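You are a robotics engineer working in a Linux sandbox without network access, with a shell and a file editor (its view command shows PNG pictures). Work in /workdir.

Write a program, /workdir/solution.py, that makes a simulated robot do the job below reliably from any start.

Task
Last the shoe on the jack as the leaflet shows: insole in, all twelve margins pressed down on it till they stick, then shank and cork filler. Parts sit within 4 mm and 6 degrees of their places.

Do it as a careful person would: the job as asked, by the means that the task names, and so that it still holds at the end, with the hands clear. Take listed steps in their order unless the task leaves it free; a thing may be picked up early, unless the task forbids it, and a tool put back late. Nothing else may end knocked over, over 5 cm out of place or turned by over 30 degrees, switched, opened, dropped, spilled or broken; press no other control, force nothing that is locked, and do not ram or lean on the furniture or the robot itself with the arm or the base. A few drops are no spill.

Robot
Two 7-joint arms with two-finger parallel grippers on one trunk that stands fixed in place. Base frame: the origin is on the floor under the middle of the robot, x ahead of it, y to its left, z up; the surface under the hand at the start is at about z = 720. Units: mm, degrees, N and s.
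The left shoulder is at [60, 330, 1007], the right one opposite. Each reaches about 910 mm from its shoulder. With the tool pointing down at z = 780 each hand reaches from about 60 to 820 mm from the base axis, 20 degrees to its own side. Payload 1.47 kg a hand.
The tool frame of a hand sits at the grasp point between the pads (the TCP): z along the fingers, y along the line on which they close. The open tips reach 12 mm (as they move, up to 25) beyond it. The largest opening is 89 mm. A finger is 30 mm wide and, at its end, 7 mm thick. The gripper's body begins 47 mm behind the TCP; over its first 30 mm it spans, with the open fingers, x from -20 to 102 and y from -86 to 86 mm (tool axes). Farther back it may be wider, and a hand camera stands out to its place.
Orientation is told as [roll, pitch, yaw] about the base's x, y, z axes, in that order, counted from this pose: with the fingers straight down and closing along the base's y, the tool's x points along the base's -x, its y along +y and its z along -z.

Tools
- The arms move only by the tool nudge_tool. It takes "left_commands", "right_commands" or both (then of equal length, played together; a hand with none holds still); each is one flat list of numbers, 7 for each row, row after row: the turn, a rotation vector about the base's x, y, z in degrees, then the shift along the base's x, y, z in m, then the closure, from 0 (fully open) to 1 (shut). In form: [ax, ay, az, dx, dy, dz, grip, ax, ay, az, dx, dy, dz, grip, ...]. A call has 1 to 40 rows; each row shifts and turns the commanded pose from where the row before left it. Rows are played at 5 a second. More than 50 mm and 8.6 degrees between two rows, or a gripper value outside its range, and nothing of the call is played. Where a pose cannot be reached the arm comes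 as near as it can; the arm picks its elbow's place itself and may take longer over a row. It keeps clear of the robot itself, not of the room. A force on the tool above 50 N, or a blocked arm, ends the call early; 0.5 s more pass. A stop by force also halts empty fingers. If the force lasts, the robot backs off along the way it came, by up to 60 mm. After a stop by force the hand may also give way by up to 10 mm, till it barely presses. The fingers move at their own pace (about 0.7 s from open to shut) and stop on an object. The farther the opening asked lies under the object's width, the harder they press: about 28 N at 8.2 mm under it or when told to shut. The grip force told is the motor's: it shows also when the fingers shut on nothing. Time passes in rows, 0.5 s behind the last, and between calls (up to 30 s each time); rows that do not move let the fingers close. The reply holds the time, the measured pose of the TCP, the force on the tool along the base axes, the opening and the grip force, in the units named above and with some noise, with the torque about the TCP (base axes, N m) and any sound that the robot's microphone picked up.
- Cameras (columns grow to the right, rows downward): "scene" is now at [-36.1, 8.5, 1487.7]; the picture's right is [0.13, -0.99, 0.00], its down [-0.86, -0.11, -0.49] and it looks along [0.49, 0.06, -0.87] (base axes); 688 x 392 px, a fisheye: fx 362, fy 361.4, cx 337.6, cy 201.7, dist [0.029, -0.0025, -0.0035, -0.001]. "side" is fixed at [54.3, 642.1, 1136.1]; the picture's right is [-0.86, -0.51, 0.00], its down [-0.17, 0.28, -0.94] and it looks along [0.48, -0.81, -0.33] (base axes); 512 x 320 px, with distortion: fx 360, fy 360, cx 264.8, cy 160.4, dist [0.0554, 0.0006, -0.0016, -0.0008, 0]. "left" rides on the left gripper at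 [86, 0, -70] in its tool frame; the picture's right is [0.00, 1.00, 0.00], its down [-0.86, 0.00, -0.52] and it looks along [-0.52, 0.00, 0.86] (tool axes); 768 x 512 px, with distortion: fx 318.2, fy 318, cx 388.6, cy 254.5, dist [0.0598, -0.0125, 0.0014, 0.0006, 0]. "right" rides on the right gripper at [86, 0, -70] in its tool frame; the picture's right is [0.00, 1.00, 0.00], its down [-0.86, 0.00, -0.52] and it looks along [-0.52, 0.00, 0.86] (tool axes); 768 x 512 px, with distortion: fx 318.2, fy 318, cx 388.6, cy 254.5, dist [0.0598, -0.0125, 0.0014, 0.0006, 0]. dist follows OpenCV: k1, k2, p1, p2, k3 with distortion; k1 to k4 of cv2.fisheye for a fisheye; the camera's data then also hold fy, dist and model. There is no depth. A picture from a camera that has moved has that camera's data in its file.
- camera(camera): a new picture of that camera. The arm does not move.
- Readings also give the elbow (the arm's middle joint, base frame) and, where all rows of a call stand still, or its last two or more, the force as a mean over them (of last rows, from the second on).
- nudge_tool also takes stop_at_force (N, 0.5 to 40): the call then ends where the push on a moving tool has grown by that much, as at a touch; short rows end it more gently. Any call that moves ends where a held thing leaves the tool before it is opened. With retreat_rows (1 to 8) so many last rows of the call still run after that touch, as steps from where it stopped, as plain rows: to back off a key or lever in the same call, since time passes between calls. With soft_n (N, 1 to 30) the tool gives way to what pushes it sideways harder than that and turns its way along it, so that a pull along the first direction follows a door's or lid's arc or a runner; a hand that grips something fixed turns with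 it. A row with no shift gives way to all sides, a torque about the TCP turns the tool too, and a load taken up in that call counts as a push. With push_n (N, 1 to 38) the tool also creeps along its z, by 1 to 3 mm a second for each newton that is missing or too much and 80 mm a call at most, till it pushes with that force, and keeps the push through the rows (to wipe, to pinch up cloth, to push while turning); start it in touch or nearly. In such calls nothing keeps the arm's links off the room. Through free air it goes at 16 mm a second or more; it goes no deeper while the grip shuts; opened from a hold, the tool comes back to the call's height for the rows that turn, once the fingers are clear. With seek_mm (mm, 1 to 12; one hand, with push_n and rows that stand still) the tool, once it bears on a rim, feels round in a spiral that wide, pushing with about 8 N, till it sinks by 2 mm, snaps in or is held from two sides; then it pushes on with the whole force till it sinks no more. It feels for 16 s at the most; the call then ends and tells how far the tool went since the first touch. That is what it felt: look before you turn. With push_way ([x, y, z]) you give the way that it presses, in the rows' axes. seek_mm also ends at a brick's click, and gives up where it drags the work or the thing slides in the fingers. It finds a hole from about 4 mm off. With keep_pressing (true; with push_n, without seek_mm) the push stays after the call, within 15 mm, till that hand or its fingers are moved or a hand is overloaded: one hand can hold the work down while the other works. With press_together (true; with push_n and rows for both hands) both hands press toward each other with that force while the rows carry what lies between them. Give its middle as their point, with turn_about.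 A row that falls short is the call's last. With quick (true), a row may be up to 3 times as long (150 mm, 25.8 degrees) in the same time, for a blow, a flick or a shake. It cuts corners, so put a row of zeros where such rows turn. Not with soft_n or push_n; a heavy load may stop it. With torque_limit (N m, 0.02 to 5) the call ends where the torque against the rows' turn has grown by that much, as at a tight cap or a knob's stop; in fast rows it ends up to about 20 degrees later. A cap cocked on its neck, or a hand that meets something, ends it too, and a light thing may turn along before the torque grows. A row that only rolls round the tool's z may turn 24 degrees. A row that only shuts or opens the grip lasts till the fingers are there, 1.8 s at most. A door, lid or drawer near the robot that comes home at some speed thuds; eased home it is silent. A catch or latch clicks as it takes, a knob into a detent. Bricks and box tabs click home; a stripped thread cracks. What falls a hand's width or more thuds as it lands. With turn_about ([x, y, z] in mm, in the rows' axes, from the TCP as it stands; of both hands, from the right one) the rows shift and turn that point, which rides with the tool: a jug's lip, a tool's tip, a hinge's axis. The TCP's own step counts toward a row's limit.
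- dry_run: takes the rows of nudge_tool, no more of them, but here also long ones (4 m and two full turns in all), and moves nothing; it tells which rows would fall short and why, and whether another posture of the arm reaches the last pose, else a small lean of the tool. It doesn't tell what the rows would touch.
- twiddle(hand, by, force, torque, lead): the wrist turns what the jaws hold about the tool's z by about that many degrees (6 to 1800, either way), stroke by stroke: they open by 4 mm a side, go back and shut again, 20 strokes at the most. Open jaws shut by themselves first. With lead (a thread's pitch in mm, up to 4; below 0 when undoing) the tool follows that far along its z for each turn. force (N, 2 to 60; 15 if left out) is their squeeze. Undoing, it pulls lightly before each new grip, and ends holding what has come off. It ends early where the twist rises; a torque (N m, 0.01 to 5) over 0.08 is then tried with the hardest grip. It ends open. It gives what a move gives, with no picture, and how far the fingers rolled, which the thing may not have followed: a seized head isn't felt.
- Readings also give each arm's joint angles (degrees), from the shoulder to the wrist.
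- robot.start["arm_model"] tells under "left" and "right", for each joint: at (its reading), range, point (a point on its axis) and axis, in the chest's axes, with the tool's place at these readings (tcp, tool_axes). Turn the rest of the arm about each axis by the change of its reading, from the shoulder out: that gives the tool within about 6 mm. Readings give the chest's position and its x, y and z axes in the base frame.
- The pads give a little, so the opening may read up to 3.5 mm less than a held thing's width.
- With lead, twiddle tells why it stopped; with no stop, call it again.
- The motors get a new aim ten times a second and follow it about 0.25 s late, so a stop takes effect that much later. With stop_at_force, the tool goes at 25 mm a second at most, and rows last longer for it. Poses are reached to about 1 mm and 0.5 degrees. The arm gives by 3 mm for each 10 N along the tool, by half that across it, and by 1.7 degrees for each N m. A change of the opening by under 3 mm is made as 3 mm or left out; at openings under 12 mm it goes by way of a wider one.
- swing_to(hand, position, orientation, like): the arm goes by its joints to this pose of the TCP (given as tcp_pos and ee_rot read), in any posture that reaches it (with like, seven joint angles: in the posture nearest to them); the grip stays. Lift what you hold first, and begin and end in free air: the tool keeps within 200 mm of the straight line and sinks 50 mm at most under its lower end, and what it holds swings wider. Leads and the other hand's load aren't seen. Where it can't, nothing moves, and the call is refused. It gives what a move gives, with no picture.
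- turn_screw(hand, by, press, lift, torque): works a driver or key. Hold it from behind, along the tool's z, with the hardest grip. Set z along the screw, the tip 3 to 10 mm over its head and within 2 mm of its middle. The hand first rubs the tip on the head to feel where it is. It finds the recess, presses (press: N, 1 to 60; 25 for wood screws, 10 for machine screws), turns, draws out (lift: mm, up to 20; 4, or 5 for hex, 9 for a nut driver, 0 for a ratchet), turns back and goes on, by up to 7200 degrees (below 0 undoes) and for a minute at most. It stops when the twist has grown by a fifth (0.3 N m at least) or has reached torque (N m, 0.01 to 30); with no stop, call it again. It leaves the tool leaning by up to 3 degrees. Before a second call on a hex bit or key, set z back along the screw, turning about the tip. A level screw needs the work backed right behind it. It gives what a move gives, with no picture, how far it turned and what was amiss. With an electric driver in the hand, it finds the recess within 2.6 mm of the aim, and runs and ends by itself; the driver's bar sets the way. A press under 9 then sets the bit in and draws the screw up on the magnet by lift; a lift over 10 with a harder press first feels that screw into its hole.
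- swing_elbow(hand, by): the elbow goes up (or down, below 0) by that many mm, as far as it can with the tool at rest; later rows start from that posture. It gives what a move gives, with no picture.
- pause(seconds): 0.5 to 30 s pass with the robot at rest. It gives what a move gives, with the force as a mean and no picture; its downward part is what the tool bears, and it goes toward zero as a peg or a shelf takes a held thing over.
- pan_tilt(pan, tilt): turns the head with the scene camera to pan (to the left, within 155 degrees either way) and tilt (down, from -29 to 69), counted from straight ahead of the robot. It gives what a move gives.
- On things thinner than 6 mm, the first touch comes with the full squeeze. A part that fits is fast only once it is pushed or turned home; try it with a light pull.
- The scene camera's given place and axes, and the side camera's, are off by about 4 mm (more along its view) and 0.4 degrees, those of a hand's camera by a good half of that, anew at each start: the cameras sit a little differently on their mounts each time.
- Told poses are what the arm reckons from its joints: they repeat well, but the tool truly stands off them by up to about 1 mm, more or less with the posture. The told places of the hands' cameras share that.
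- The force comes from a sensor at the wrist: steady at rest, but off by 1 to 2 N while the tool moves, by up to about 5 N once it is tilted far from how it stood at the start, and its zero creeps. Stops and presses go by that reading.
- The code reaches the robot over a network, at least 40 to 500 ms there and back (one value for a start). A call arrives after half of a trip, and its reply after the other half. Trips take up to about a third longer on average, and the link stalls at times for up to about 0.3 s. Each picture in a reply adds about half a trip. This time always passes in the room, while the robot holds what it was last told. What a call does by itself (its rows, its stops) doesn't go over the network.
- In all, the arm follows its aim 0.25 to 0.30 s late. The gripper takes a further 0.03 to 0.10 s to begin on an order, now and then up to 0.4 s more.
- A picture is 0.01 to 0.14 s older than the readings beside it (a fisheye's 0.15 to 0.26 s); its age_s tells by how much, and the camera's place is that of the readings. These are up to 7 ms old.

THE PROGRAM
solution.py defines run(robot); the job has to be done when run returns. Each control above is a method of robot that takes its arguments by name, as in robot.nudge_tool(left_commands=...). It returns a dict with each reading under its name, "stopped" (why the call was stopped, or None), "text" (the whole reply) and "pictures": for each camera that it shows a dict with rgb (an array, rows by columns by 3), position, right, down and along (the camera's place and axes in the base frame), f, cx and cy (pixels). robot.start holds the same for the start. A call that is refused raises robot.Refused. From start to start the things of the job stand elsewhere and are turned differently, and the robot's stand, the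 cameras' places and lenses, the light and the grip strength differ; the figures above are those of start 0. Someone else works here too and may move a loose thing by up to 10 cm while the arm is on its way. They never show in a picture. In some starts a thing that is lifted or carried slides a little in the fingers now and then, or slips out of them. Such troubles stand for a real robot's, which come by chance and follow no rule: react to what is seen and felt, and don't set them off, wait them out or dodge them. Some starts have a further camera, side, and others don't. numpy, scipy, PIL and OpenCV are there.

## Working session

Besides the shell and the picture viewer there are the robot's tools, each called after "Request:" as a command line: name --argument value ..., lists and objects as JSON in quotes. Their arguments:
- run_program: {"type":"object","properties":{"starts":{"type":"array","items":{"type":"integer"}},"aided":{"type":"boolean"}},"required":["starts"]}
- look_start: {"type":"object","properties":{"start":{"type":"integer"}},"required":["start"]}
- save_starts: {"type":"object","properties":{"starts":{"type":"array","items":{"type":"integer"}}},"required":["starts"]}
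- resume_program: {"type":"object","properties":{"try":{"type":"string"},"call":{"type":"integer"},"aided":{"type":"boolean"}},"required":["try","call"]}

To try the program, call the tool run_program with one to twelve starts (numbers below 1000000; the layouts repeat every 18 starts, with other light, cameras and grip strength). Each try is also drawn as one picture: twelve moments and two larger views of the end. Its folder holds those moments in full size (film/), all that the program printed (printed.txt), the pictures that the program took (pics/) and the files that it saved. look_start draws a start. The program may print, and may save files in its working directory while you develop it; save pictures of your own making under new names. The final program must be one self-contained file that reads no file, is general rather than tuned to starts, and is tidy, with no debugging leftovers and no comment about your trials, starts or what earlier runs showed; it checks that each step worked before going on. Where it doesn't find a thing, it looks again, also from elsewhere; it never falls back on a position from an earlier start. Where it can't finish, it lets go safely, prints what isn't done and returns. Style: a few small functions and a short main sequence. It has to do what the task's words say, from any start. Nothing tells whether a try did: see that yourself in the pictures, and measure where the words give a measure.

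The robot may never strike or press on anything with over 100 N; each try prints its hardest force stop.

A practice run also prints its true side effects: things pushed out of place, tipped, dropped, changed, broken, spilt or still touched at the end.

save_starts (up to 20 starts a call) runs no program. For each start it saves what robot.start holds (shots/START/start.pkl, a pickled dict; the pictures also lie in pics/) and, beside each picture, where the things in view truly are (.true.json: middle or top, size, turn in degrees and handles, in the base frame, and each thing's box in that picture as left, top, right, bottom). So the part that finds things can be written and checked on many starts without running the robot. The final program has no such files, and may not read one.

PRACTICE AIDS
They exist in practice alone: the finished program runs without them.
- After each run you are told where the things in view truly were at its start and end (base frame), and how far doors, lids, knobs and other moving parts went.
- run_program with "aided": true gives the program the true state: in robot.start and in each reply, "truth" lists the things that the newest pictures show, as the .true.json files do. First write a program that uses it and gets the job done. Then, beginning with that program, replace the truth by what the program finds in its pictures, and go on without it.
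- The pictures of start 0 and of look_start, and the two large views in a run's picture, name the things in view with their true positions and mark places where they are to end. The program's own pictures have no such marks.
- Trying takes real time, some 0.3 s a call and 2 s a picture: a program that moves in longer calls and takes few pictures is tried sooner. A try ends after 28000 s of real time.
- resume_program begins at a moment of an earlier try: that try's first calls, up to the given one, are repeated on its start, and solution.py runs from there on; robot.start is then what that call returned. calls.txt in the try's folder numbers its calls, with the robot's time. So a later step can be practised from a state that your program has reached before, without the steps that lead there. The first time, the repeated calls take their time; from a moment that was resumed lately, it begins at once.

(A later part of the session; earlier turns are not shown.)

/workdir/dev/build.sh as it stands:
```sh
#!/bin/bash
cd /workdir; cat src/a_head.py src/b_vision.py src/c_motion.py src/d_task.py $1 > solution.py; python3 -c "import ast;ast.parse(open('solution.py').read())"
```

Request:
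resume_program --try "054_start80019" --call 184

```text
start 80019: the program ran to its end; ended at 384 s after 56 calls; force stops 0; side effects: none; picture: runs/059_start80019/film.png
truly, at the start (base frame, mm): riveted insole board middle [591.0, 155.0, 754.0], turned -25.0 degrees; wooden shank middle [511.0, -79.0, 752.0], turned -33.0 degrees; cork filler middle [635.0, -160.0, 752.0], turned -33.0 degrees; jack shoe outer heel corner margin middle [434.0, -5.0, 847.0], turned to 102.0 degrees (shut 0.0, open 102.0); jack shoe outer quarter margin middle [478.0, -11.0, 846.0], turned to 102.0 degrees (shut 0.0, open 102.0); jack shoe outer waist margin middle [543.0, -15.0, 847.0], turned to 102.0 degrees (shut 0.0, open 102.0); jack shoe heel back margin middle [416.0, 25.0, 847.0], turned to 102.0 degrees (shut 0.0, open 102.0); jack shoe inner heel corner margin middle [434.0, 56.0, 847.0], turned to 102.0 degrees (shut 0.0, open 102.0); jack shoe inner quarter margin middle [479.0, 60.0, 847.0], turned to 102.0 degrees (shut 0.0, open 102.0); jack shoe outer ball margin middle [614.0, -24.0, 848.0], turned to 102.0 degrees (shut 0.0, open 102.0); jack shoe inner waist margin middle [543.0, 58.0, 848.0], turned to 102.0 degrees (shut 0.0, open 102.0); filler rest middle [579.0, -123.0, 735.0], turned -33.0 degrees; jack shoe outer toe margin middle [675.0, -8.0, 847.0], turned to 102.0 degrees (shut 0.0, open 102.0); jack shoe inner ball margin middle [612.0, 72.0, 849.0], turned to 102.0 degrees (shut 0.0, open 102.0); jack shoe inner toe margin middle [675.0, 64.0, 847.0], turned to 102.0 degrees (shut 0.0, open 102.0); jack shoe toe tip margin middle [708.0, 28.0, 846.0], turned to 102.0 degrees (shut 0.0, open 102.0)
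truly, at the end (base frame, mm): riveted insole board middle [562.0, 25.0, 838.0], turned -1.0 degrees; wooden shank middle [525.0, 23.0, 839.0], turned -1.0 degrees; cork filler middle [635.0, 24.0, 839.0], turned 0.0 degrees; jack shoe inner heel corner margin middle [441.0, 43.0, 839.0], turned to 0.5 degrees (shut 0.0, open 102.0); jack shoe inner quarter margin middle [478.0, 46.0, 839.0], turned to 0.5 degrees (shut 0.0, open 102.0); jack shoe heel back margin middle [430.0, 25.0, 839.0], turned to 0.5 degrees (shut 0.0, open 102.0); jack shoe outer heel corner margin middle [441.0, 7.0, 839.0], turned to 0.5 degrees (shut 0.0, open 102.0); jack shoe inner waist margin middle [544.0, 43.0, 839.0], turned to 0.5 degrees (shut 0.0, open 102.0); jack shoe outer quarter margin middle [479.0, 2.0, 839.0], turned to 0.5 degrees (shut 0.0, open 102.0)
truly, parts that move: jack shoe outer heel corner margin turns from 0 (shut) to 102 (open) degrees: 102 at the start, -0 to 102 on the way, 0.5 at the end; jack shoe outer quarter margin turns from 0 (shut) to 102 (open) degrees: 102 at the start, -0 to 102 on the way, 0.5 at the end; jack shoe outer waist margin turns from 0 (shut) to 102 (open) degrees: 102 at the start, -0 to 115.7 on the way, 0.5 at the end; jack shoe heel back margin turns from 0 (shut) to 102 (open) degrees: 102 at the start, -0 to 102 on the way, 0.5 at the end; jack shoe inner heel corner margin turns from 0 (shut) to 102 (open) degrees: 102 at the start, -0 to 102 on the way, 0.5 at the end; jack shoe inner quarter margin turns from 0 (shut) to 102 (open) degrees: 102 at the start, -0 to 102 on the way, 0.5 at the end; jack shoe outer ball margin turns from 0 (shut) to 102 (open) degrees: 102 at the start, -0 to 102 on the way, 0.5 at the end;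 jack shoe inner waist margin turns from 0 (shut) to 102 (open) degrees: 102 at the start, -0 to 117 on the way, 0.5 at the end
rub [524.38  23.51 866.4   -0.4    0.     0.  ] 4 None
inspect [ 0.03 -4.74  1.82 -0.25  0.11  3.26]
rub [524.37  18.76 868.22  -0.4    0.     0.  ] 2.5 [0.01 5.14 0.   0.25 0.   0.  ]
inspect [ 0.18  0.65 -0.84 -0.2   0.14 -0.4 ]
down [ 627.87 -155.09  763.5   -30.32    0.      0.  ] [ 627.9 -155.3  763.4  -30.2    0.    -0.1] True
take [ 635.01 -158.61  753.5   -32.48    0.62   -0.81] ((-7, 0, 2.6, 47), 0) [  7.    -0.78 -12.63  -2.83  -1.44   0.86] 47.1
rub [635.46  25.61 866.4    2.6    0.     0.  ] 4 None
inspect [-0.54 -0.52 -1.33  0.16 -1.01  1.33]
```

Request:
resume_program --try "054_start80019" --call 193

```text
start 80019: the program ran to its end; ended at 453 s after 91 calls; force stops 0; side effects: none; picture: runs/060_start80019/film.png
truly, at the start (base frame, mm): riveted insole board middle [591.0, 155.0, 754.0], turned -25.0 degrees; wooden shank middle [511.0, -79.0, 752.0], turned -33.0 degrees; cork filler middle [635.0, -160.0, 752.0], turned -33.0 degrees; jack shoe outer heel corner margin middle [434.0, -5.0, 847.0], turned to 102.0 degrees (shut 0.0, open 102.0); jack shoe outer quarter margin middle [478.0, -11.0, 846.0], turned to 102.0 degrees (shut 0.0, open 102.0); jack shoe outer waist margin middle [543.0, -15.0, 847.0], turned to 102.0 degrees (shut 0.0, open 102.0); jack shoe heel back margin middle [416.0, 25.0, 847.0], turned to 102.0 degrees (shut 0.0, open 102.0); jack shoe inner heel corner margin middle [434.0, 56.0, 847.0], turned to 102.0 degrees (shut 0.0, open 102.0); jack shoe inner quarter margin middle [479.0, 60.0, 847.0], turned to 102.0 degrees (shut 0.0, open 102.0); jack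 shoe outer ball margin middle [614.0, -24.0, 848.0], turned to 102.0 degrees (shut 0.0, open 102.0); jack shoe inner waist margin middle [543.0, 58.0, 848.0], turned to 102.0 degrees (shut 0.0, open 102.0); filler rest middle [579.0, -123.0, 735.0], turned -33.0 degrees; jack shoe outer toe margin middle [675.0, -8.0, 847.0], turned to 102.0 degrees (shut 0.0, open 102.0); jack shoe inner ball margin middle [612.0, 72.0, 849.0], turned to 102.0 degrees (shut 0.0, open 102.0); jack shoe inner toe margin middle [675.0, 64.0, 847.0], turned to 102.0 degrees (shut 0.0, open 102.0); jack shoe toe tip margin middle [708.0, 28.0, 846.0], turned to 102.0 degrees (shut 0.0, open 102.0)
truly, at the end (base frame, mm): riveted insole board middle [563.0, 25.0, 838.0], turned -1.0 degrees; wooden shank middle [525.0, 23.0, 839.0], turned -1.0 degrees; cork filler middle [636.0, 25.0, 839.0], turned 0.0 degrees; jack shoe inner heel corner margin middle [441.0, 43.0, 839.0], turned to 0.5 degrees (shut 0.0, open 102.0); jack shoe inner quarter margin middle [478.0, 46.0, 839.0], turned to 0.5 degrees (shut 0.0, open 102.0); jack shoe heel back margin middle [430.0, 25.0, 839.0], turned to 0.5 degrees (shut 0.0, open 102.0); jack shoe outer heel corner margin middle [441.0, 7.0, 839.0], turned to 0.5 degrees (shut 0.0, open 102.0); jack shoe inner waist margin middle [544.0, 43.0, 839.0], turned to 0.5 degrees (shut 0.0, open 102.0); jack shoe outer quarter margin middle [479.0, 2.0, 839.0], turned to 0.5 degrees (shut 0.0, open 102.0)
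truly, parts that move: jack shoe outer heel corner margin turns from 0 (shut) to 102 (open) degrees: 102 at the start, 0.5 to 102 on the way, 0.5 at the end; jack shoe outer quarter margin turns from 0 (shut) to 102 (open) degrees: 102 at the start, 0.5 to 102 on the way, 0.5 at the end; jack shoe outer waist margin turns from 0 (shut) to 102 (open) degrees: 102 at the start, 0.1 to 102 on the way, 0.5 at the end; jack shoe heel back margin turns from 0 (shut) to 102 (open) degrees: 102 at the start, 0.5 to 102 on the way, 0.5 at the end; jack shoe inner heel corner margin turns from 0 (shut) to 102 (open) degrees: 102 at the start, 0.5 to 102 on the way, 0.5 at the end; jack shoe inner quarter margin turns from 0 (shut) to 102 (open) degrees: 102 at the start, 0.5 to 102 on the way, 0.5 at the end; jack shoe outer ball margin turns from 0 (shut) to 102 (open) degrees: 102 at the start, 0.5 to 102 on the way, 0.5 at the end; jack shoe inner waist margin turns from 0 (shut) to 102 (open) degrees: 102 at the start, 0 to 102 on the way, 0.5 at the end
rub [524.38  23.51 866.4   -0.9    0.     0.  ] 4 None
inspect [ 0.34 -1.01  1.45  1.45  2.51 -0.9 ]
down [524.72  22.38 855.88   0.91   0.     0.  ] [525.3  22.3 864.8   0.9   0.2   0.1] True
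take [524.6   22.62 844.31   1.09   2.93  -4.75] ((0, 0, 0, 16), 0) [ -0.69   0.38 -21.31   0.13   2.83  -1.98] 16.0
rub [524.38  23.51 866.4   -0.7    0.     0.  ] 4 None
inspect [ 0.18  0.1  -0.74 -0.26  0.17 -0.58]
down [ 627.76 -155.29  763.75  -30.33    0.      0.  ] [ 627.8 -155.2  764.2  -30.5    0.1    0. ] True
take [ 634.54 -158.63  755.23  -32.17    1.32   -1.9 ] ((-7, 0, 2.6, 47), 0) [  7.28  -0.58 -12.45  -2.93  -1.36   0.67] 47.1
rub [635.46  25.61 866.4    3.     0.     0.  ] 4 None
inspect [-1.81  0.29 -1.21  0.59 -0.79  1.76]
rub [633.65  25.9  865.19   3.     0.     0.  ] 2.5 [ 2.2  -0.35  0.   -0.59  0.    0.  ]
inspect [ 0.22 -0.24 -0.91  0.5  -1.06  0.74]
```

```bash
cd /workdir; bash dev/build.sh; cp solution.py /tmp/final_v8.py; cp -r src src_v8; md5sum solution.py; wc -l solution.py; awk 'length>108' solution.py; python3 -m pyflakes solution.py 2>&1 | head
```

```text
20e3eacb1f89dbae6ba4516bd59a4c89  solution.py
1029 solution.py
python3.13: No module named pyflakes
```

Request:
run_program --starts '[100008,100009,100010,100011,100012,100013,100014,100015,100016]'

```text
start 100008: the program ran to its end; ended at 382 s after 232 calls; force stops 0; side effects: none; picture: runs/061_start100008/film.png
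truly, at the start (base frame, mm): riveted insole board middle [416.0, 131.0, 754.0], turned -17.0 degrees; wooden shank middle [392.0, -185.0, 752.0], turned 19.0 degrees; cork filler middle [531.0, -137.0, 752.0], turned 19.0 degrees; jack shoe inner quarter margin middle [379.0, 9.0, 847.0], turned to 102.0 degrees (shut 0.0, open 102.0); jack shoe inner heel corner margin middle [334.0, 6.0, 847.0], turned to 102.0 degrees (shut 0.0, open 102.0); jack shoe inner waist margin middle [443.0, 8.0, 848.0], turned to 102.0 degrees (shut 0.0, open 102.0); jack shoe outer quarter margin middle [378.0, -61.0, 846.0], turned to 102.0 degrees (shut 0.0, open 102.0); jack shoe heel back margin middle [316.0, -25.0, 847.0], turned to 102.0 degrees (shut 0.0, open 102.0); jack shoe outer waist margin middle [443.0, -65.0, 847.0], turned to 102.0 degrees (shut 0.0, open 102.0); jack shoe inner ball margin middle [512.0, 22.0, 849.0], turned to 102.0 degrees (shut 0.0, open 102.0); jack shoe outer heel corner margin middle [334.0, -55.0, 847.0], turned to 102.0 degrees (shut 0.0, open 102.0); jack shoe outer ball margin middle [514.0, -74.0, 848.0], turned to 102.0 degrees (shut 0.0, open 102.0); jack shoe inner toe margin middle [575.0, 14.0, 847.0], turned to 102.0 degrees (shut 0.0, open 102.0); jack shoe outer toe margin middle [575.0, -58.0, 847.0], turned to 102.0 degrees (shut 0.0, open 102.0); filler rest middle [468.0, -159.0, 735.0], turned 19.0 degrees; jack shoe toe tip margin middle [608.0, -22.0, 846.0], turned to 102.0 degrees (shut 0.0, open 102.0)
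truly, at the end (base frame, mm): riveted insole board middle [462.0, -26.0, 838.0], turned -1.0 degrees; wooden shank middle [425.0, -27.0, 839.0], turned -1.0 degrees; cork filler middle [535.0, -25.0, 839.0], turned -1.0 degrees; jack shoe outer quarter margin middle [379.0, -48.0, 839.0], turned to 0.5 degrees (shut 0.0, open 102.0); jack shoe outer heel corner margin middle [341.0, -43.0, 839.0], turned to 0.5 degrees (shut 0.0, open 102.0); jack shoe outer waist margin middle [444.0, -52.0, 839.0], turned to 0.5 degrees (shut 0.0, open 102.0); jack shoe heel back margin middle [330.0, -25.0, 839.0], turned to 0.5 degrees (shut 0.0, open 102.0); filler rest middle [470.0, -165.0, 735.0], turned 18.0 degrees; insole rest middle [416.0, 131.0, 735.0], turned -17.0 degrees; jack shoe inner heel corner margin middle [341.0, -7.0, 839.0], turned to 0.5 degrees (shut 0.0, open 102.0); jack shoe outer ball margin middle [514.0, -59.0, 839.0], turned to 0.5 degrees (shut 0.0, open 102.0); jack shoe inner quarter margin middle [378.0, -4.0, 839.0], turned to 0.5 degrees (shut 0.0, open 102.0); jack shoe inner waist margin middle [444.0, -7.0, 839.0], turned to 0.5 degrees (shut 0.0, open 102.0); lasted black shoe middle [565.0, 590.0, 786.0], turned -90.0 degrees; jack shoe outer toe margin middle [570.0, -47.0, 839.0], turned to 0.5 degrees (shut 0.0, open 102.0); jack shoe inner ball margin middle [515.0, 7.0, 839.0], turned to 0.5 degrees (shut 0.0, open 102.0)
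truly, parts that move: jack shoe inner quarter margin turns from 0 (shut) to 102 (open) degrees: 102 at the start, -0 to 102.2 on the way, 0.5 at the end; jack shoe inner heel corner margin turns from 0 (shut) to 102 (open) degrees: 102 at the start, -0 to 102 on the way, 0.5 at the end; jack shoe inner waist margin turns from 0 (shut) to 102 (open) degrees: 102 at the start, -0 to 116.7 on the way, 0.5 at the end; jack shoe outer quarter margin turns from 0 (shut) to 102 (open) degrees: 102 at the start, -0 to 102 on the way, 0.5 at the end; jack shoe heel back margin turns from 0 (shut) to 102 (open) degrees: 102 at the start, -0 to 102 on the way, 0.5 at the end; jack shoe outer waist margin turns from 0 (shut) to 102 (open) degrees: 102 at the start, -0 to 115.7 on the way, 0.5 at the end; jack shoe inner ball margin turns from 0 (shut) to 102 (open) degrees: 102 at the start, -0 to 102 on the way, 0.5 at the end; jack shoe outer heel corner margin turns from 0 (shut) to 102 (open) degrees: 102 at the start, -0 to 102 on the way, 0.5 at the end

start 100009: the program ran to its end; ended at 372 s after 217 calls; force stops 0; side effects: none; picture: runs/061_start100009/film.png
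truly, at the start (base frame, mm): riveted insole board middle [428.0, 123.0, 754.0], turned 16.0 degrees; wooden shank middle [321.0, -200.0, 752.0], turned 16.0 degrees; cork filler middle [463.0, -161.0, 752.0], turned 16.0 degrees; jack shoe inner waist margin middle [393.0, 8.0, 848.0], turned to 102.0 degrees (shut 0.0, open 102.0); jack shoe inner quarter margin middle [329.0, 9.0, 847.0], turned to 102.0 degrees (shut 0.0, open 102.0); jack shoe inner ball margin middle [462.0, 22.0, 849.0], turned to 102.0 degrees (shut 0.0, open 102.0); jack shoe inner heel corner margin middle [284.0, 6.0, 847.0], turned to 102.0 degrees (shut 0.0, open 102.0); jack shoe outer waist margin middle [393.0, -65.0, 847.0], turned to 102.0 degrees (shut 0.0, open 102.0); jack shoe outer quarter margin middle [328.0, -61.0, 846.0], turned to 102.0 degrees (shut 0.0, open 102.0); jack shoe heel back margin middle [266.0, -25.0, 847.0], turned to 102.0 degrees (shut 0.0, open 102.0); jack shoe inner toe margin middle [525.0, 14.0, 847.0], turned to 102.0 degrees (shut 0.0, open 102.0); jack shoe outer heel corner margin middle [284.0, -55.0, 847.0], turned to 102.0 degrees (shut 0.0, open 102.0); jack shoe outer ball margin middle [464.0, -74.0, 848.0], turned to 102.0 degrees (shut 0.0, open 102.0); jack shoe outer toe margin middle [525.0, -58.0, 847.0], turned to 102.0 degrees (shut 0.0, open 102.0); jack shoe toe tip margin middle [558.0, -22.0, 846.0], turned to 102.0 degrees (shut 0.0, open 102.0); filler rest middle [398.0, -178.0, 735.0], turned 16.0 degrees
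truly, at the end (base frame, mm): riveted insole board middle [413.0, -25.0, 838.0], turned 0.0 degrees; wooden shank middle [377.0, -27.0, 839.0], turned 0.0 degrees; cork filler middle [485.0, -25.0, 839.0], turned 0.0 degrees; jack shoe outer quarter margin middle [329.0, -48.0, 839.0], turned to 0.5 degrees (shut 0.0, open 102.0); filler rest middle [398.0, -178.0, 735.0], turned 16.0 degrees; jack shoe outer waist margin middle [394.0, -52.0, 839.0], turned to 0.5 degrees (shut 0.0, open 102.0); jack shoe outer heel corner margin middle [291.0, -43.0, 839.0], turned to 0.5 degrees (shut 0.0, open 102.0); jack shoe outer ball margin middle [464.0, -59.0, 839.0], turned to 0.5 degrees (shut 0.0, open 102.0); jack shoe heel back margin middle [280.0, -25.0, 839.0], turned to 0.5 degrees (shut 0.0, open 102.0); lasted black shoe middle [515.0, 590.0, 786.0], turned -90.0 degrees; jack shoe inner heel corner margin middle [291.0, -7.0, 839.0], turned to 0.5 degrees (shut 0.0, open 102.0); jack shoe inner quarter margin middle [328.0, -4.0, 839.0], turned to 0.5 degrees (shut 0.0, open 102.0); insole rest middle [428.0, 123.0, 735.0], turned 16.0 degrees; jack shoe inner waist margin middle [394.0, -7.0, 839.0], turned to 0.5 degrees (shut 0.0, open 102.0); jack shoe outer toe margin middle [520.0, -47.0, 839.0], turned to 0.5 degrees (shut 0.0, open 102.0); jack shoe inner ball margin middle [465.0, 7.0, 839.0], turned to 0.5 degrees (shut 0.0, open 102.0)
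truly, parts that move: jack shoe inner waist margin turns from 0 (shut) to 102 (open) degrees: 102 at the start, -0 to 112 on the way, 0.5 at the end; jack shoe inner quarter margin turns from 0 (shut) to 102 (open) degrees: 102 at the start, -0 to 102 on the way, 0.5 at the end; jack shoe inner ball margin turns from 0 (shut) to 102 (open) degrees: 102 at the start, -0 to 102 on the way, 0.5 at the end; jack shoe inner heel corner margin turns from 0 (shut) to 102 (open) degrees: 102 at the start, -0 to 102 on the way, 0.5 at the end; jack shoe outer waist margin turns from 0 (shut) to 102 (open) degrees: 102 at the start, -0 to 115.2 on the way, 0.5 at the end; jack shoe outer quarter margin turns from 0 (shut) to 102 (open) degrees: 102 at the start, -0 to 102 on the way, 0.5 at the end; jack shoe heel back margin turns from 0 (shut) to 102 (open) degrees: 102 at the start, -0 to 102 on the way, 0.5 at the end; jack shoe inner toe margin turns from 0 (shut) to 102 (open) degrees: 102 at the start, -0 to 102 on the way, 0.5 at the end

start 100010: the program ran to its end; ended at 431 s after 231 calls; force stops 0; side effects: none; picture: runs/061_start100010/film.png
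truly, at the start (base frame, mm): riveted insole board middle [376.0, 118.0, 754.0], turned 16.0 degrees; wooden shank middle [309.0, -188.0, 752.0], turned 0.0 degrees; cork filler middle [456.0, -189.0, 752.0], turned 0.0 degrees; jack shoe inner ball margin middle [462.0, -28.0, 849.0], turned to 102.0 degrees (shut 0.0, open 102.0); jack shoe inner waist margin middle [393.0, -42.0, 848.0], turned to 102.0 degrees (shut 0.0, open 102.0); jack shoe inner toe margin middle [525.0, -36.0, 847.0], turned to 102.0 degrees (shut 0.0, open 102.0); jack shoe inner quarter margin middle [329.0, -41.0, 847.0], turned to 102.0 degrees (shut 0.0, open 102.0); jack shoe toe tip margin middle [558.0, -72.0, 846.0], turned to 102.0 degrees (shut 0.0, open 102.0); jack shoe inner heel corner margin middle [284.0, -44.0, 847.0], turned to 102.0 degrees (shut 0.0, open 102.0); jack shoe outer toe margin middle [525.0, -108.0, 847.0], turned to 102.0 degrees (shut 0.0, open 102.0); jack shoe outer waist margin middle [393.0, -115.0, 847.0], turned to 102.0 degrees (shut 0.0, open 102.0); jack shoe outer ball margin middle [464.0, -124.0, 848.0], turned to 102.0 degrees (shut 0.0, open 102.0); insole rest middle [375.0, 119.0, 735.0], turned 16.0 degrees; jack shoe outer quarter margin middle [329.0, -111.0, 846.0], turned to 102.0 degrees (shut 0.0, open 102.0); jack shoe heel back margin middle [266.0, -75.0, 847.0], turned to 102.0 degrees (shut 0.0, open 102.0); jack shoe outer heel corner margin middle [284.0, -105.0, 847.0], turned to 102.0 degrees (shut 0.0, open 102.0)
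truly, at the end (base frame, mm): riveted insole board middle [414.0, -76.0, 838.0], turned 0.0 degrees; wooden shank middle [377.0, -77.0, 839.0], turned 0.0 degrees; cork filler middle [485.0, -74.0, 839.0], turned 0.0 degrees; jack shoe outer quarter margin middle [329.0, -98.0, 839.0], turned to 0.5 degrees (shut 0.0, open 102.0); jack shoe outer waist margin middle [394.0, -102.0, 839.0], turned to 0.5 degrees (shut 0.0, open 102.0); jack shoe outer heel corner margin middle [291.0, -93.0, 839.0], turned to 0.5 degrees (shut 0.0, open 102.0); jack shoe outer ball margin middle [464.0, -109.0, 839.0], turned to 0.5 degrees (shut 0.0, open 102.0); jack shoe heel back margin middle [280.0, -75.0, 839.0], turned to 0.5 degrees (shut 0.0, open 102.0); filler rest middle [391.0, -200.0, 735.0], turned -2.0 degrees; jack shoe inner heel corner margin middle [291.0, -57.0, 839.0], turned to 0.5 degrees (shut 0.0, open 102.0); jack shoe inner quarter margin middle [328.0, -54.0, 839.0], turned to 0.5 degrees (shut 0.0, open 102.0); jack shoe inner waist margin middle [394.0, -57.0, 839.0], turned to 0.5 degrees (shut 0.0, open 102.0); lasted black shoe middle [515.0, 540.0, 786.0], turned -90.0 degrees; jack shoe outer toe margin middle [520.0, -97.0, 839.0], turned to 0.5 degrees (shut 0.0, open 102.0); jack shoe inner ball margin middle [465.0, -43.0, 839.0], turned to 0.5 degrees (shut 0.0, open 102.0); insole rest middle [375.0, 118.0, 735.0], turned 16.0 degrees
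truly, parts that move: jack shoe inner ball margin turns from 0 (shut) to 102 (open) degrees: 102 at the start, -0 to 102 on the way, 0.5 at the end; jack shoe inner waist margin turns from 0 (shut) to 102 (open) degrees: 102 at the start, -0 to 109.2 on the way, 0.5 at the end; jack shoe inner toe margin turns from 0 (shut) to 102 (open) degrees: 102 at the start, -0 to 102 on the way, 0.5 at the end; jack shoe inner quarter margin turns from 0 (shut) to 102 (open) degrees: 102 at the start, -0 to 102 on the way, 0.5 at the end; jack shoe toe tip margin turns from 0 (shut) to 102 (open) degrees: 102 at the start, -0 to 102.4 on the way, 0.5 at the end; jack shoe inner heel corner margin turns from 0 (shut) to 102 (open) degrees: 102 at the start, -0 to 102 on the way, 0.5 at the end; jack shoe outer toe margin turns from 0 (shut) to 102 (open) degrees: 102 at the start, -0 to 102 on the way, 0.5 at the end; jack shoe outer waist margin turns from 0 (shut) to 102 (open) degrees: 102 at the start, -0 to 105.4 on the way, 0.5 at the end

start 100011: the program ran to its end; ended at 356 s after 217 calls; force stops 0; side effects: none; picture: runs/061_start100011/film.png
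truly, at the start (base frame, mm): riveted insole board middle [388.0, 123.0, 754.0], turned -12.0 degrees; wooden shank middle [390.0, -208.0, 752.0], turned -20.0 degrees; cork filler middle [527.0, -260.0, 752.0], turned -20.0 degrees; jack shoe inner waist margin middle [393.0, -42.0, 848.0], turned to 102.0 degrees (shut 0.0, open 102.0); jack shoe inner ball margin middle [462.0, -28.0, 849.0], turned to 102.0 degrees (shut 0.0, open 102.0); jack shoe inner quarter margin middle [329.0, -41.0, 847.0], turned to 102.0 degrees (shut 0.0, open 102.0); jack shoe inner heel corner margin middle [284.0, -44.0, 847.0], turned to 102.0 degrees (shut 0.0, open 102.0); jack shoe outer waist margin middle [393.0, -115.0, 847.0], turned to 102.0 degrees (shut 0.0, open 102.0); jack shoe outer ball margin middle [464.0, -124.0, 848.0], turned to 102.0 degrees (shut 0.0, open 102.0); jack shoe inner toe margin middle [525.0, -36.0, 847.0], turned to 102.0 degrees (shut 0.0, open 102.0); jack shoe outer quarter margin middle [329.0, -111.0, 846.0], turned to 102.0 degrees (shut 0.0, open 102.0); jack shoe heel back margin middle [266.0, -75.0, 847.0], turned to 102.0 degrees (shut 0.0, open 102.0); jack shoe outer heel corner margin middle [284.0, -105.0, 847.0], turned to 102.0 degrees (shut 0.0, open 102.0); jack shoe outer toe margin middle [525.0, -108.0, 847.0], turned to 102.0 degrees (shut 0.0, open 102.0); jack shoe toe tip margin middle [558.0, -72.0, 846.0], turned to 102.0 degrees (shut 0.0, open 102.0); insole rest middle [388.0, 124.0, 735.0], turned -12.0 degrees
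truly, at the end (base frame, mm): riveted insole board middle [413.0, -75.0, 838.0], turned -1.0 degrees; wooden shank middle [377.0, -76.0, 839.0], turned -1.0 degrees; cork filler middle [484.0, -75.0, 839.0], turned 0.0 degrees; jack shoe outer quarter margin middle [329.0, -98.0, 839.0], turned to 0.5 degrees (shut 0.0, open 102.0); jack shoe outer waist margin middle [394.0, -102.0, 839.0], turned to 0.5 degrees (shut 0.0, open 102.0); jack shoe outer heel corner margin middle [291.0, -93.0, 839.0], turned to 0.5 degrees (shut 0.0, open 102.0); jack shoe outer ball margin middle [464.0, -109.0, 839.0], turned to 0.5 degrees (shut 0.0, open 102.0); jack shoe heel back margin middle [280.0, -75.0, 839.0], turned to 0.5 degrees (shut 0.0, open 102.0); jack shoe inner heel corner margin middle [291.0, -57.0, 839.0], turned to 0.5 degrees (shut 0.0, open 102.0); jack shoe inner quarter margin middle [328.0, -54.0, 839.0], turned to 0.5 degrees (shut 0.0, open 102.0); filler rest middle [465.0, -236.0, 735.0], turned -20.0 degrees; jack shoe inner waist margin middle [394.0, -57.0, 839.0], turned to 0.5 degrees (shut 0.0, open 102.0); lasted black shoe middle [515.0, 540.0, 786.0], turned -90.0 degrees; jack shoe outer toe margin middle [520.0, -97.0, 839.0], turned to 0.5 degrees (shut 0.0, open 102.0); jack shoe inner ball margin middle [465.0, -43.0, 839.0], turned to 0.5 degrees (shut 0.0, open 102.0); insole rest middle [388.0, 124.0, 735.0], turned -12.0 degrees
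truly, parts that move: jack shoe inner waist margin turns from 0 (shut) to 102 (open) degrees: 102 at the start, -0 to 114.6 on the way, 0.5 at the end; jack shoe inner ball margin turns from 0 (shut) to 102 (open) degrees: 102 at the start, -0 to 102 on the way, 0.5 at the end; jack shoe inner quarter margin turns from 0 (shut) to 102 (open) degrees: 102 at the start, -0 to 102 on the way, 0.5 at the end; jack shoe inner heel corner margin turns from 0 (shut) to 102 (open) degrees: 102 at the start, -0 to 102 on the way, 0.5 at the end; jack shoe outer waist margin turns from 0 (shut) to 102 (open) degrees: 102 at the start, -0 to 115.5 on the way, 0.5 at the end; jack shoe outer ball margin turns from 0 (shut) to 102 (open) degrees: 102 at the start, -0 to 102 on the way, 0.5 at the end; jack shoe inner toe margin turns from 0 (shut) to 102 (open) degrees: 102 at the start, -0 to 102 on the way, 0.5 at the end; jack shoe outer quarter margin turns from 0 (shut) to 102 (open) degrees: 102 at the start, -0 to 102 on the way, 0.5 at the end

start 100012: the program ran to its end; ended at 107 s after 87 calls; force stops 0; side effects: none; picture: runs/061_start100012/film.png
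truly, at the start (base frame, mm): riveted insole board middle [496.0, 140.0, 754.0], turned 27.0 degrees; wooden shank middle [529.0, -75.0, 752.0], turned -21.0 degrees; cork filler middle [666.0, -129.0, 752.0], turned -21.0 degrees; jack shoe inner heel corner margin middle [434.0, 56.0, 847.0], turned to 102.0 degrees (shut 0.0, open 102.0); jack shoe heel back margin middle [416.0, 25.0, 847.0], turned to 102.0 degrees (shut 0.0, open 102.0); jack shoe inner quarter margin middle [479.0, 60.0, 847.0], turned to 102.0 degrees (shut 0.0, open 102.0); jack shoe outer heel corner margin middle [434.0, -5.0, 847.0], turned to 102.0 degrees (shut 0.0, open 102.0); jack shoe outer quarter margin middle [478.0, -11.0, 846.0], turned to 102.0 degrees (shut 0.0, open 102.0); jack shoe outer ball margin middle [614.0, -24.0, 848.0], turned to 102.0 degrees (shut 0.0, open 102.0); jack shoe inner waist margin middle [543.0, 58.0, 848.0], turned to 102.0 degrees (shut 0.0, open 102.0); jack shoe outer waist margin middle [543.0, -15.0, 847.0], turned to 102.0 degrees (shut 0.0, open 102.0); filler rest middle [603.0, -104.0, 735.0], turned -21.0 degrees; jack shoe outer toe margin middle [675.0, -8.0, 847.0], turned to 102.0 degrees (shut 0.0, open 102.0); jack shoe inner ball margin middle [612.0, 72.0, 849.0], turned to 102.0 degrees (shut 0.0, open 102.0); jack shoe toe tip margin middle [708.0, 28.0, 846.0], turned to 102.0 degrees (shut 0.0, open 102.0); insole rest middle [496.0, 141.0, 735.0], turned 27.0 degrees
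truly, at the end (base frame, mm): riveted insole board middle [496.0, 140.0, 754.0], turned 27.0 degrees; wooden shank middle [529.0, -75.0, 752.0], turned -21.0 degrees; cork filler middle [666.0, -129.0, 752.0], turned -21.0 degrees; jack shoe inner heel corner margin middle [434.0, 56.0, 847.0], turned to 102.0 degrees (shut 0.0, open 102.0); jack shoe inner quarter margin middle [479.0, 60.0, 847.0], turned to 102.0 degrees (shut 0.0, open 102.0); jack shoe heel back margin middle [416.0, 25.0, 847.0], turned to 102.0 degrees (shut 0.0, open 102.0); jack shoe outer heel corner margin middle [434.0, -5.0, 847.0], turned to 102.0 degrees (shut 0.0, open 102.0); jack shoe inner waist margin middle [543.0, 58.0, 848.0], turned to 102.0 degrees (shut 0.0, open 102.0); insole rest middle [496.0, 141.0, 735.0], turned 27.0 degrees; jack shoe outer quarter margin middle [478.0, -11.0, 846.0], turned to 102.0 degrees (shut 0.0, open 102.0); jack shoe inner ball margin middle [612.0, 72.0, 849.0], turned to 102.0 degrees (shut 0.0, open 102.0)
truly, parts that move: jack shoe inner heel corner margin turns from 0 (shut) to 102 (open) degrees: 102 at the start, 102 to 102 on the way, 102 at the end; jack shoe heel back margin turns from 0 (shut) to 102 (open) degrees: 102 at the start, 102 to 102 on the way, 102 at the end; jack shoe inner quarter margin turns from 0 (shut) to 102 (open) degrees: 102 at the start, 102 to 102 on the way, 102 at the end; jack shoe outer heel corner margin turns from 0 (shut) to 102 (open) degrees: 102 at the start, 102 to 102 on the way, 102 at the end; jack shoe outer quarter margin turns from 0 (shut) to 102 (open) degrees: 102 at the start, 102 to 102 on the way, 102 at the end; jack shoe outer ball margin turns from 0 (shut) to 102 (open)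 degrees: 102 at the start, 102 to 102 on the way, 102 at the end; jack shoe inner waist margin turns from 0 (shut) to 102 (open) degrees: 102 at the start, 102 to 102 on the way, 102 at the end; jack shoe outer waist margin turns from 0 (shut) to 102 (open) degrees: 102 at the start, 102 to 102 on the way, 102 at the end
Not done: insole, margins, shank, cork filler (the last was not found)

start 100013: the program ran to its end; ended at 396 s after 239 calls; force stops 0; side effects: none; picture: runs/061_start100013/film.png
truly, at the start (base frame, mm): riveted insole board middle [466.0, 224.0, 754.0], turned -22.0 degrees; wooden shank middle [323.0, 6.0, 752.0], turned -28.0 degrees; cork filler middle [452.0, -63.0, 752.0], turned -28.0 degrees; jack shoe outer waist margin middle [443.0, 35.0, 847.0], turned to 102.0 degrees (shut 0.0, open 102.0); jack shoe outer ball margin middle [514.0, 26.0, 848.0], turned to 102.0 degrees (shut 0.0, open 102.0); jack shoe outer quarter margin middle [378.0, 39.0, 846.0], turned to 102.0 degrees (shut 0.0, open 102.0); jack shoe outer heel corner margin middle [334.0, 45.0, 847.0], turned to 102.0 degrees (shut 0.0, open 102.0); jack shoe outer toe margin middle [575.0, 42.0, 847.0], turned to 102.0 degrees (shut 0.0, open 102.0); jack shoe inner waist margin middle [443.0, 108.0, 848.0], turned to 102.0 degrees (shut 0.0, open 102.0); jack shoe heel back margin middle [316.0, 75.0, 847.0], turned to 102.0 degrees (shut 0.0, open 102.0); jack shoe inner quarter margin middle [379.0, 109.0, 847.0], turned to 102.0 degrees (shut 0.0, open 102.0); filler rest middle [393.0, -31.0, 735.0], turned -28.0 degrees; jack shoe inner heel corner margin middle [334.0, 106.0, 847.0], turned to 102.0 degrees (shut 0.0,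 open 102.0); jack shoe inner ball margin middle [512.0, 122.0, 849.0], turned to 102.0 degrees (shut 0.0, open 102.0); jack shoe toe tip margin middle [608.0, 78.0, 846.0], turned to 102.0 degrees (shut 0.0, open 102.0); jack shoe inner toe margin middle [575.0, 114.0, 847.0], turned to 102.0 degrees (shut 0.0, open 102.0)
truly, at the end (base frame, mm): riveted insole board middle [463.0, 75.0, 838.0], turned -1.0 degrees; wooden shank middle [425.0, 73.0, 839.0], turned -1.0 degrees; cork filler middle [535.0, 75.0, 839.0], turned 0.0 degrees; jack shoe inner heel corner margin middle [341.0, 93.0, 839.0], turned to 0.5 degrees (shut 0.0, open 102.0); jack shoe inner quarter margin middle [378.0, 96.0, 839.0], turned to 0.5 degrees (shut 0.0, open 102.0); jack shoe heel back margin middle [330.0, 75.0, 839.0], turned to 0.5 degrees (shut 0.0, open 102.0); jack shoe inner waist margin middle [444.0, 93.0, 839.0], turned to 0.5 degrees (shut 0.0, open 102.0); jack shoe outer heel corner margin middle [341.0, 57.0, 839.0], turned to 0.5 degrees (shut 0.0, open 102.0); jack shoe outer quarter margin middle [379.0, 52.0, 839.0], turned to 0.5 degrees (shut 0.0, open 102.0); jack shoe inner ball margin middle [515.0, 107.0, 839.0], turned to 0.5 degrees (shut 0.0, open 102.0); insole rest middle [466.0, 225.0, 735.0], turned -22.0 degrees; jack shoe outer waist margin middle [444.0, 48.0, 839.0], turned to 0.5 degrees (shut 0.0, open 102.0); jack shoe inner toe margin middle [570.0, 102.0, 839.0], turned to 0.5 degrees (shut 0.0, open 102.0); jack shoe outer ball margin middle [514.0, 41.0, 839.0], turned to 0.6 degrees (shut 0.0, open 102.0); jack shoe toe tip margin middle [596.0, 78.0, 839.0], turned to 0.5 degrees (shut 0.0, open 102.0); jack shoe outer toe margin middle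 [570.0, 53.0, 839.0], turned to 0.5 degrees (shut 0.0, open 102.0)
truly, parts that move: jack shoe outer waist margin turns from 0 (shut) to 102 (open) degrees: 102 at the start, -0 to 104.4 on the way, 0.5 at the end; jack shoe outer ball margin turns from 0 (shut) to 102 (open) degrees: 102 at the start, -0 to 102 on the way, 0.6 at the end; jack shoe outer quarter margin turns from 0 (shut) to 102 (open) degrees: 102 at the start, -0 to 102 on the way, 0.5 at the end; jack shoe outer heel corner margin turns from 0 (shut) to 102 (open) degrees: 102 at the start, -0 to 102 on the way, 0.5 at the end; jack shoe outer toe margin turns from 0 (shut) to 102 (open) degrees: 102 at the start, -0 to 102.3 on the way, 0.5 at the end; jack shoe inner waist margin turns from 0 (shut) to 102 (open) degrees: 102 at the start, -0 to 104.8 on the way, 0.5 at the end; jack shoe heel back margin turns from 0 (shut) to 102 (open) degrees: 102 at the start, -0 to 102 on the way, 0.5 at the end; jack shoe inner quarter margin turns from 0 (shut) to 102 (open) degrees: 102 at the start, -0 to 102 on the way, 0.5 at the end

start 100014: the program ran to its end; ended at 390 s after 232 calls; force stops 0; side effects: none; picture: runs/061_start100014/film.png
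truly, at the start (base frame, mm): riveted insole board middle [417.0, 139.0, 754.0], turned -27.0 degrees; wooden shank middle [350.0, -152.0, 752.0], turned 4.0 degrees; cork filler middle [496.0, -141.0, 752.0], turned 4.0 degrees; jack shoe outer ball margin middle [464.0, -74.0, 848.0], turned to 102.0 degrees (shut 0.0, open 102.0); jack shoe outer waist margin middle [393.0, -65.0, 847.0], turned to 102.0 degrees (shut 0.0, open 102.0); jack shoe outer quarter margin middle [328.0, -61.0, 846.0], turned to 102.0 degrees (shut 0.0, open 102.0); jack shoe outer toe margin middle [525.0, -58.0, 847.0], turned to 102.0 degrees (shut 0.0, open 102.0); jack shoe inner ball margin middle [462.0, 22.0, 849.0], turned to 102.0 degrees (shut 0.0, open 102.0); jack shoe outer heel corner margin middle [284.0, -55.0, 847.0], turned to 102.0 degrees (shut 0.0, open 102.0); jack shoe inner waist margin middle [393.0, 8.0, 848.0], turned to 102.0 degrees (shut 0.0, open 102.0); jack shoe inner toe margin middle [525.0, 14.0, 847.0], turned to 102.0 degrees (shut 0.0, open 102.0); jack shoe inner quarter margin middle [329.0, 9.0, 847.0], turned to 102.0 degrees (shut 0.0, open 102.0); jack shoe heel back margin middle [266.0, -25.0, 847.0], turned to 102.0 degrees (shut 0.0, open 102.0); jack shoe toe tip margin middle [558.0, -22.0, 846.0], turned to 102.0 degrees (shut 0.0, open 102.0); filler rest middle [430.0, -146.0, 735.0], turned 4.0 degrees; jack shoe inner heel corner margin middle [284.0, 6.0, 847.0], turned to 102.0 degrees (shut 0.0, open 102.0)
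truly, at the end (base frame, mm): riveted insole board middle [412.0, -25.0, 838.0], turned -1.0 degrees; wooden shank middle [375.0, -26.0, 839.0], turned -1.0 degrees; cork filler middle [485.0, -26.0, 839.0], turned 0.0 degrees; jack shoe outer quarter margin middle [329.0, -48.0, 839.0], turned to 0.5 degrees (shut 0.0, open 102.0); jack shoe outer waist margin middle [394.0, -52.0, 839.0], turned to 0.5 degrees (shut 0.0, open 102.0); jack shoe outer heel corner margin middle [291.0, -43.0, 839.0], turned to 0.5 degrees (shut 0.0, open 102.0); jack shoe outer ball margin middle [464.0, -59.0, 839.0], turned to 0.5 degrees (shut 0.0, open 102.0); filler rest middle [431.0, -154.0, 735.0], turned 6.0 degrees; jack shoe heel back margin middle [280.0, -25.0, 839.0], turned to 0.5 degrees (shut 0.0, open 102.0); insole rest middle [418.0, 139.0, 735.0], turned -27.0 degrees; lasted black shoe middle [515.0, 590.0, 786.0], turned -90.0 degrees; jack shoe inner heel corner margin middle [291.0, -7.0, 839.0], turned to 0.5 degrees (shut 0.0, open 102.0); jack shoe inner quarter margin middle [328.0, -4.0, 839.0], turned to 0.5 degrees (shut 0.0, open 102.0); jack shoe inner waist margin middle [394.0, -7.0, 839.0], turned to 0.5 degrees (shut 0.0, open 102.0); jack shoe outer toe margin middle [520.0, -47.0, 839.0], turned to 0.5 degrees (shut 0.0, open 102.0); jack shoe inner ball margin middle [465.0, 7.0, 839.0], turned to 0.5 degrees (shut 0.0, open 102.0)
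truly, parts that move: jack shoe outer ball margin turns from 0 (shut) to 102 (open) degrees: 102 at the start, -0 to 102 on the way, 0.5 at the end; jack shoe outer waist margin turns from 0 (shut) to 102 (open) degrees: 102 at the start, -0 to 115.8 on the way, 0.5 at the end; jack shoe outer quarter margin turns from 0 (shut) to 102 (open) degrees: 102 at the start, -0 to 102 on the way, 0.5 at the end; jack shoe outer toe margin turns from 0 (shut) to 102 (open) degrees: 102 at the start, -0 to 102 on the way, 0.5 at the end; jack shoe inner ball margin turns from 0 (shut) to 102 (open) degrees: 102 at the start, -0 to 102 on the way, 0.5 at the end; jack shoe outer heel corner margin turns from 0 (shut) to 102 (open) degrees: 102 at the start, -0 to 102 on the way, 0.5 at the end; jack shoe inner waist margin turns from 0 (shut) to 102 (open) degrees: 102 at the start, -0 to 115.3 on the way, 0.5 at the end; jack shoe inner toe margin turns from 0 (shut) to 102 (open) degrees: 102 at the start, -0 to 102 on the way, 0.5 at the end

start 100015: the program ran to its end; ended at 397 s after 248 calls; force stops 0; side effects: none; picture: runs/061_start100015/film.png
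truly, at the start (base frame, mm): riveted insole board middle [731.0, 107.0, 754.0], turned -30.0 degrees; wooden shank middle [475.0, -101.0, 752.0], turned -16.0 degrees; cork filler middle [616.0, -143.0, 752.0], turned -16.0 degrees; jack shoe heel back margin middle [524.0, 77.0, 847.0], turned to 102.0 degrees (shut 0.0, open 102.0); jack shoe inner heel corner margin middle [558.0, 86.0, 847.0], turned to 102.0 degrees (shut 0.0, open 102.0); jack shoe outer heel corner margin middle [515.0, 43.0, 847.0], turned to 102.0 degrees (shut 0.0, open 102.0); jack shoe outer waist margin middle [585.0, -41.0, 847.0], turned to 102.0 degrees (shut 0.0, open 102.0); jack shoe outer ball margin middle [629.0, -98.0, 848.0], turned to 102.0 degrees (shut 0.0, open 102.0); jack shoe outer quarter margin middle [543.0, 7.0, 846.0], turned to 102.0 degrees (shut 0.0, open 102.0); jack shoe inner quarter margin middle [593.0, 57.0, 847.0], turned to 102.0 degrees (shut 0.0, open 102.0); jack shoe outer toe margin middle [684.0, -130.0, 847.0], turned to 102.0 degrees (shut 0.0, open 102.0); filler rest middle [552.0, -124.0, 735.0], turned -16.0 degrees; jack shoe inner waist margin middle [637.0, 10.0, 848.0], turned to 102.0 degrees (shut 0.0, open 102.0); jack shoe inner ball margin middle [696.0, -29.0, 849.0], turned to 102.0 degrees (shut 0.0, open 102.0); jack shoe toe tip margin middle [732.0, -128.0, 846.0], turned to 102.0 degrees (shut 0.0, open 102.0); jack shoe inner toe margin middle [735.0, -79.0, 847.0], turned to 102.0 degrees (shut 0.0, open 102.0)
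truly, at the end (base frame, mm): riveted insole board middle [627.0, -27.0, 838.0], turned -45.0 degrees; wooden shank middle [599.0, -2.0, 839.0], turned -45.0 degrees; cork filler middle [678.0, -78.0, 839.0], turned -45.0 degrees; jack shoe heel back margin middle [534.0, 67.0, 839.0], turned to 0.5 degrees (shut 0.0, open 102.0); jack shoe inner heel corner margin middle [554.0, 72.0, 839.0], turned to 0.5 degrees (shut 0.0, open 102.0); jack shoe outer heel corner margin middle [528.0, 46.0, 839.0], turned to 0.5 degrees (shut 0.0, open 102.0); filler rest middle [533.0, -137.0, 735.0], turned -17.0 degrees
truly, parts that move: jack shoe heel back margin turns from 0 (shut) to 102 (open) degrees: 102 at the start, -0 to 102 on the way, 0.5 at the end; jack shoe inner heel corner margin turns from 0 (shut) to 102 (open) degrees: 102 at the start, -0 to 102 on the way, 0.5 at the end; jack shoe outer heel corner margin turns from 0 (shut) to 102 (open) degrees: 102 at the start, -0 to 103.5 on the way, 0.5 at the end; jack shoe outer waist margin turns from 0 (shut) to 102 (open) degrees: 102 at the start, -0 to 102 on the way, 0.5 at the end; jack shoe outer ball margin turns from 0 (shut) to 102 (open) degrees: 102 at the start, -0 to 102 on the way, 0.5 at the end; jack shoe outer quarter margin turns from 0 (shut) to 102 (open) degrees: 102 at the start, -0 to 102 on the way, 0.5 at the end; jack shoe inner quarter margin turns from 0 (shut) to 102 (open) degrees: 102 at the start, -0 to 102 on the way, 0.5 at the end; jack shoe outer toe margin turns from 0 (shut) to 102 (open) degrees: 102 at the start, -0 to 102 on the way, 0.5 at the end

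start 100016: the program ran to its end; ended at 349 s after 217 calls; force stops 0; side effects: none; picture: runs/061_start100016/film.png
truly, at the start (base frame, mm): riveted insole board middle [458.0, 168.0, 754.0], turned -10.0 degrees; wooden shank middle [414.0, -150.0, 752.0], turned -25.0 degrees; cork filler middle [547.0, -213.0, 752.0], turned -25.0 degrees; jack shoe inner heel corner margin middle [384.0, 6.0, 847.0], turned to 102.0 degrees (shut 0.0, open 102.0); jack shoe inner quarter margin middle [429.0, 9.0, 847.0], turned to 102.0 degrees (shut 0.0, open 102.0); jack shoe heel back margin middle [366.0, -25.0, 847.0], turned to 102.0 degrees (shut 0.0, open 102.0); jack shoe outer heel corner margin middle [384.0, -55.0, 847.0], turned to 102.0 degrees (shut 0.0, open 102.0); jack shoe inner waist margin middle [493.0, 8.0, 848.0], turned to 102.0 degrees (shut 0.0, open 102.0); jack shoe outer quarter margin middle [428.0, -61.0, 846.0], turned to 102.0 degrees (shut 0.0, open 102.0); jack shoe outer waist margin middle [493.0, -65.0, 847.0], turned to 102.0 degrees (shut 0.0, open 102.0); jack shoe inner ball margin middle [562.0, 22.0, 849.0], turned to 102.0 degrees (shut 0.0, open 102.0); jack shoe outer ball margin middle [564.0, -74.0, 848.0], turned to 102.0 degrees (shut 0.0, open 102.0); jack shoe inner toe margin middle [625.0, 14.0, 847.0], turned to 102.0 degrees (shut 0.0, open 102.0); insole rest middle [458.0, 169.0, 735.0], turned -10.0 degrees; filler rest middle [486.0, -184.0, 735.0], turned -25.0 degrees; jack shoe outer toe margin middle [625.0, -58.0, 847.0], turned to 102.0 degrees (shut 0.0, open 102.0)
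truly, at the end (base frame, mm): riveted insole board middle [513.0, -25.0, 838.0], turned 0.0 degrees; wooden shank middle [475.0, -27.0, 839.0], turned 0.0 degrees; cork filler middle [585.0, -24.0, 840.0], turned -1.0 degrees; jack shoe outer heel corner margin middle [391.0, -43.0, 839.0], turned to 0.5 degrees (shut 0.0, open 102.0); jack shoe outer quarter margin middle [429.0, -48.0, 839.0], turned to 0.5 degrees (shut 0.0, open 102.0); jack shoe heel back margin middle [380.0, -25.0, 839.0], turned to 0.5 degrees (shut 0.0, open 102.0); insole rest middle [458.0, 169.0, 735.0], turned -10.0 degrees; filler rest middle [486.0, -184.0, 735.0], turned -25.0 degrees; jack shoe outer waist margin middle [494.0, -52.0, 839.0], turned to 0.5 degrees (shut 0.0, open 102.0); jack shoe inner heel corner margin middle [391.0, -7.0, 839.0], turned to 0.5 degrees (shut 0.0, open 102.0); jack shoe inner quarter margin middle [428.0, -4.0, 839.0], turned to 0.5 degrees (shut 0.0, open 102.0); jack shoe outer ball margin middle [564.0, -59.0, 839.0], turned to 0.5 degrees (shut 0.0, open 102.0); jack shoe inner waist margin middle [494.0, -7.0, 839.0], turned to -0.0 degrees (shut 0.0, open 102.0)
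truly, parts that move: jack shoe inner heel corner margin turns from 0 (shut) to 102 (open) degrees: 102 at the start, -0 to 102 on the way, 0.5 at the end; jack shoe inner quarter margin turns from 0 (shut) to 102 (open) degrees: 102 at the start, -0 to 102 on the way, 0.5 at the end; jack shoe heel back margin turns from 0 (shut) to 102 (open) degrees: 102 at the start, -0 to 102 on the way, 0.5 at the end; jack shoe outer heel corner margin turns from 0 (shut) to 102 (open) degrees: 102 at the start, -0 to 102 on the way, 0.5 at the end; jack shoe inner waist margin turns from 0 (shut) to 102 (open) degrees: 102 at the start, -0 to 114.2 on the way, -0 at the end; jack shoe outer quarter margin turns from 0 (shut) to 102 (open) degrees: 102 at the start, -0 to 102 on the way, 0.5 at the end; jack shoe outer waist margin turns from 0 (shut) to 102 (open) degrees: 102 at the start, -0 to 115.4 on the way, 0.5 at the end; jack shoe inner ball margin turns from 0 (shut) to 102 (open) degrees: 102 at the start, -0 to 102 on the way, 0.5 at the end
```

```bash
cd /workdir; ls runs/061_start100012/pics/*.png | xargs -n1 basename | tr '\n' ' '; python3 - <<'E'
from PIL import Image
import glob
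fs=sorted(glob.glob('/workdir/runs/061_start100012/pics/*.png'))
fs=[f for f in fs if '000_' not in f][:8]
W=Image.new('RGB',(1536,1024+0))
for i,f in enumerate(fs[:7]):
    W.paste(Image.open(f).resize((512,341)),(512*(i%3),341*(i//3)))
W.save('/tmp/a.png')
E
```

```text
000_left.png 000_right.png 000_scene.png 000_side.png 006_scene.png 009_right.png 013_right.png 019_left.png 023_left.png 026_left.png 031_scene.png 034_right.png 038_right.png 044_left.png 048_left.png 051_left.png 056_scene.png 059_right.png 063_right.png 069_left.png 073_left.png 076_left.png 081_scene.png 084_right.png 088_right.png 094_left.png 098_left.png 101_left.png 
```

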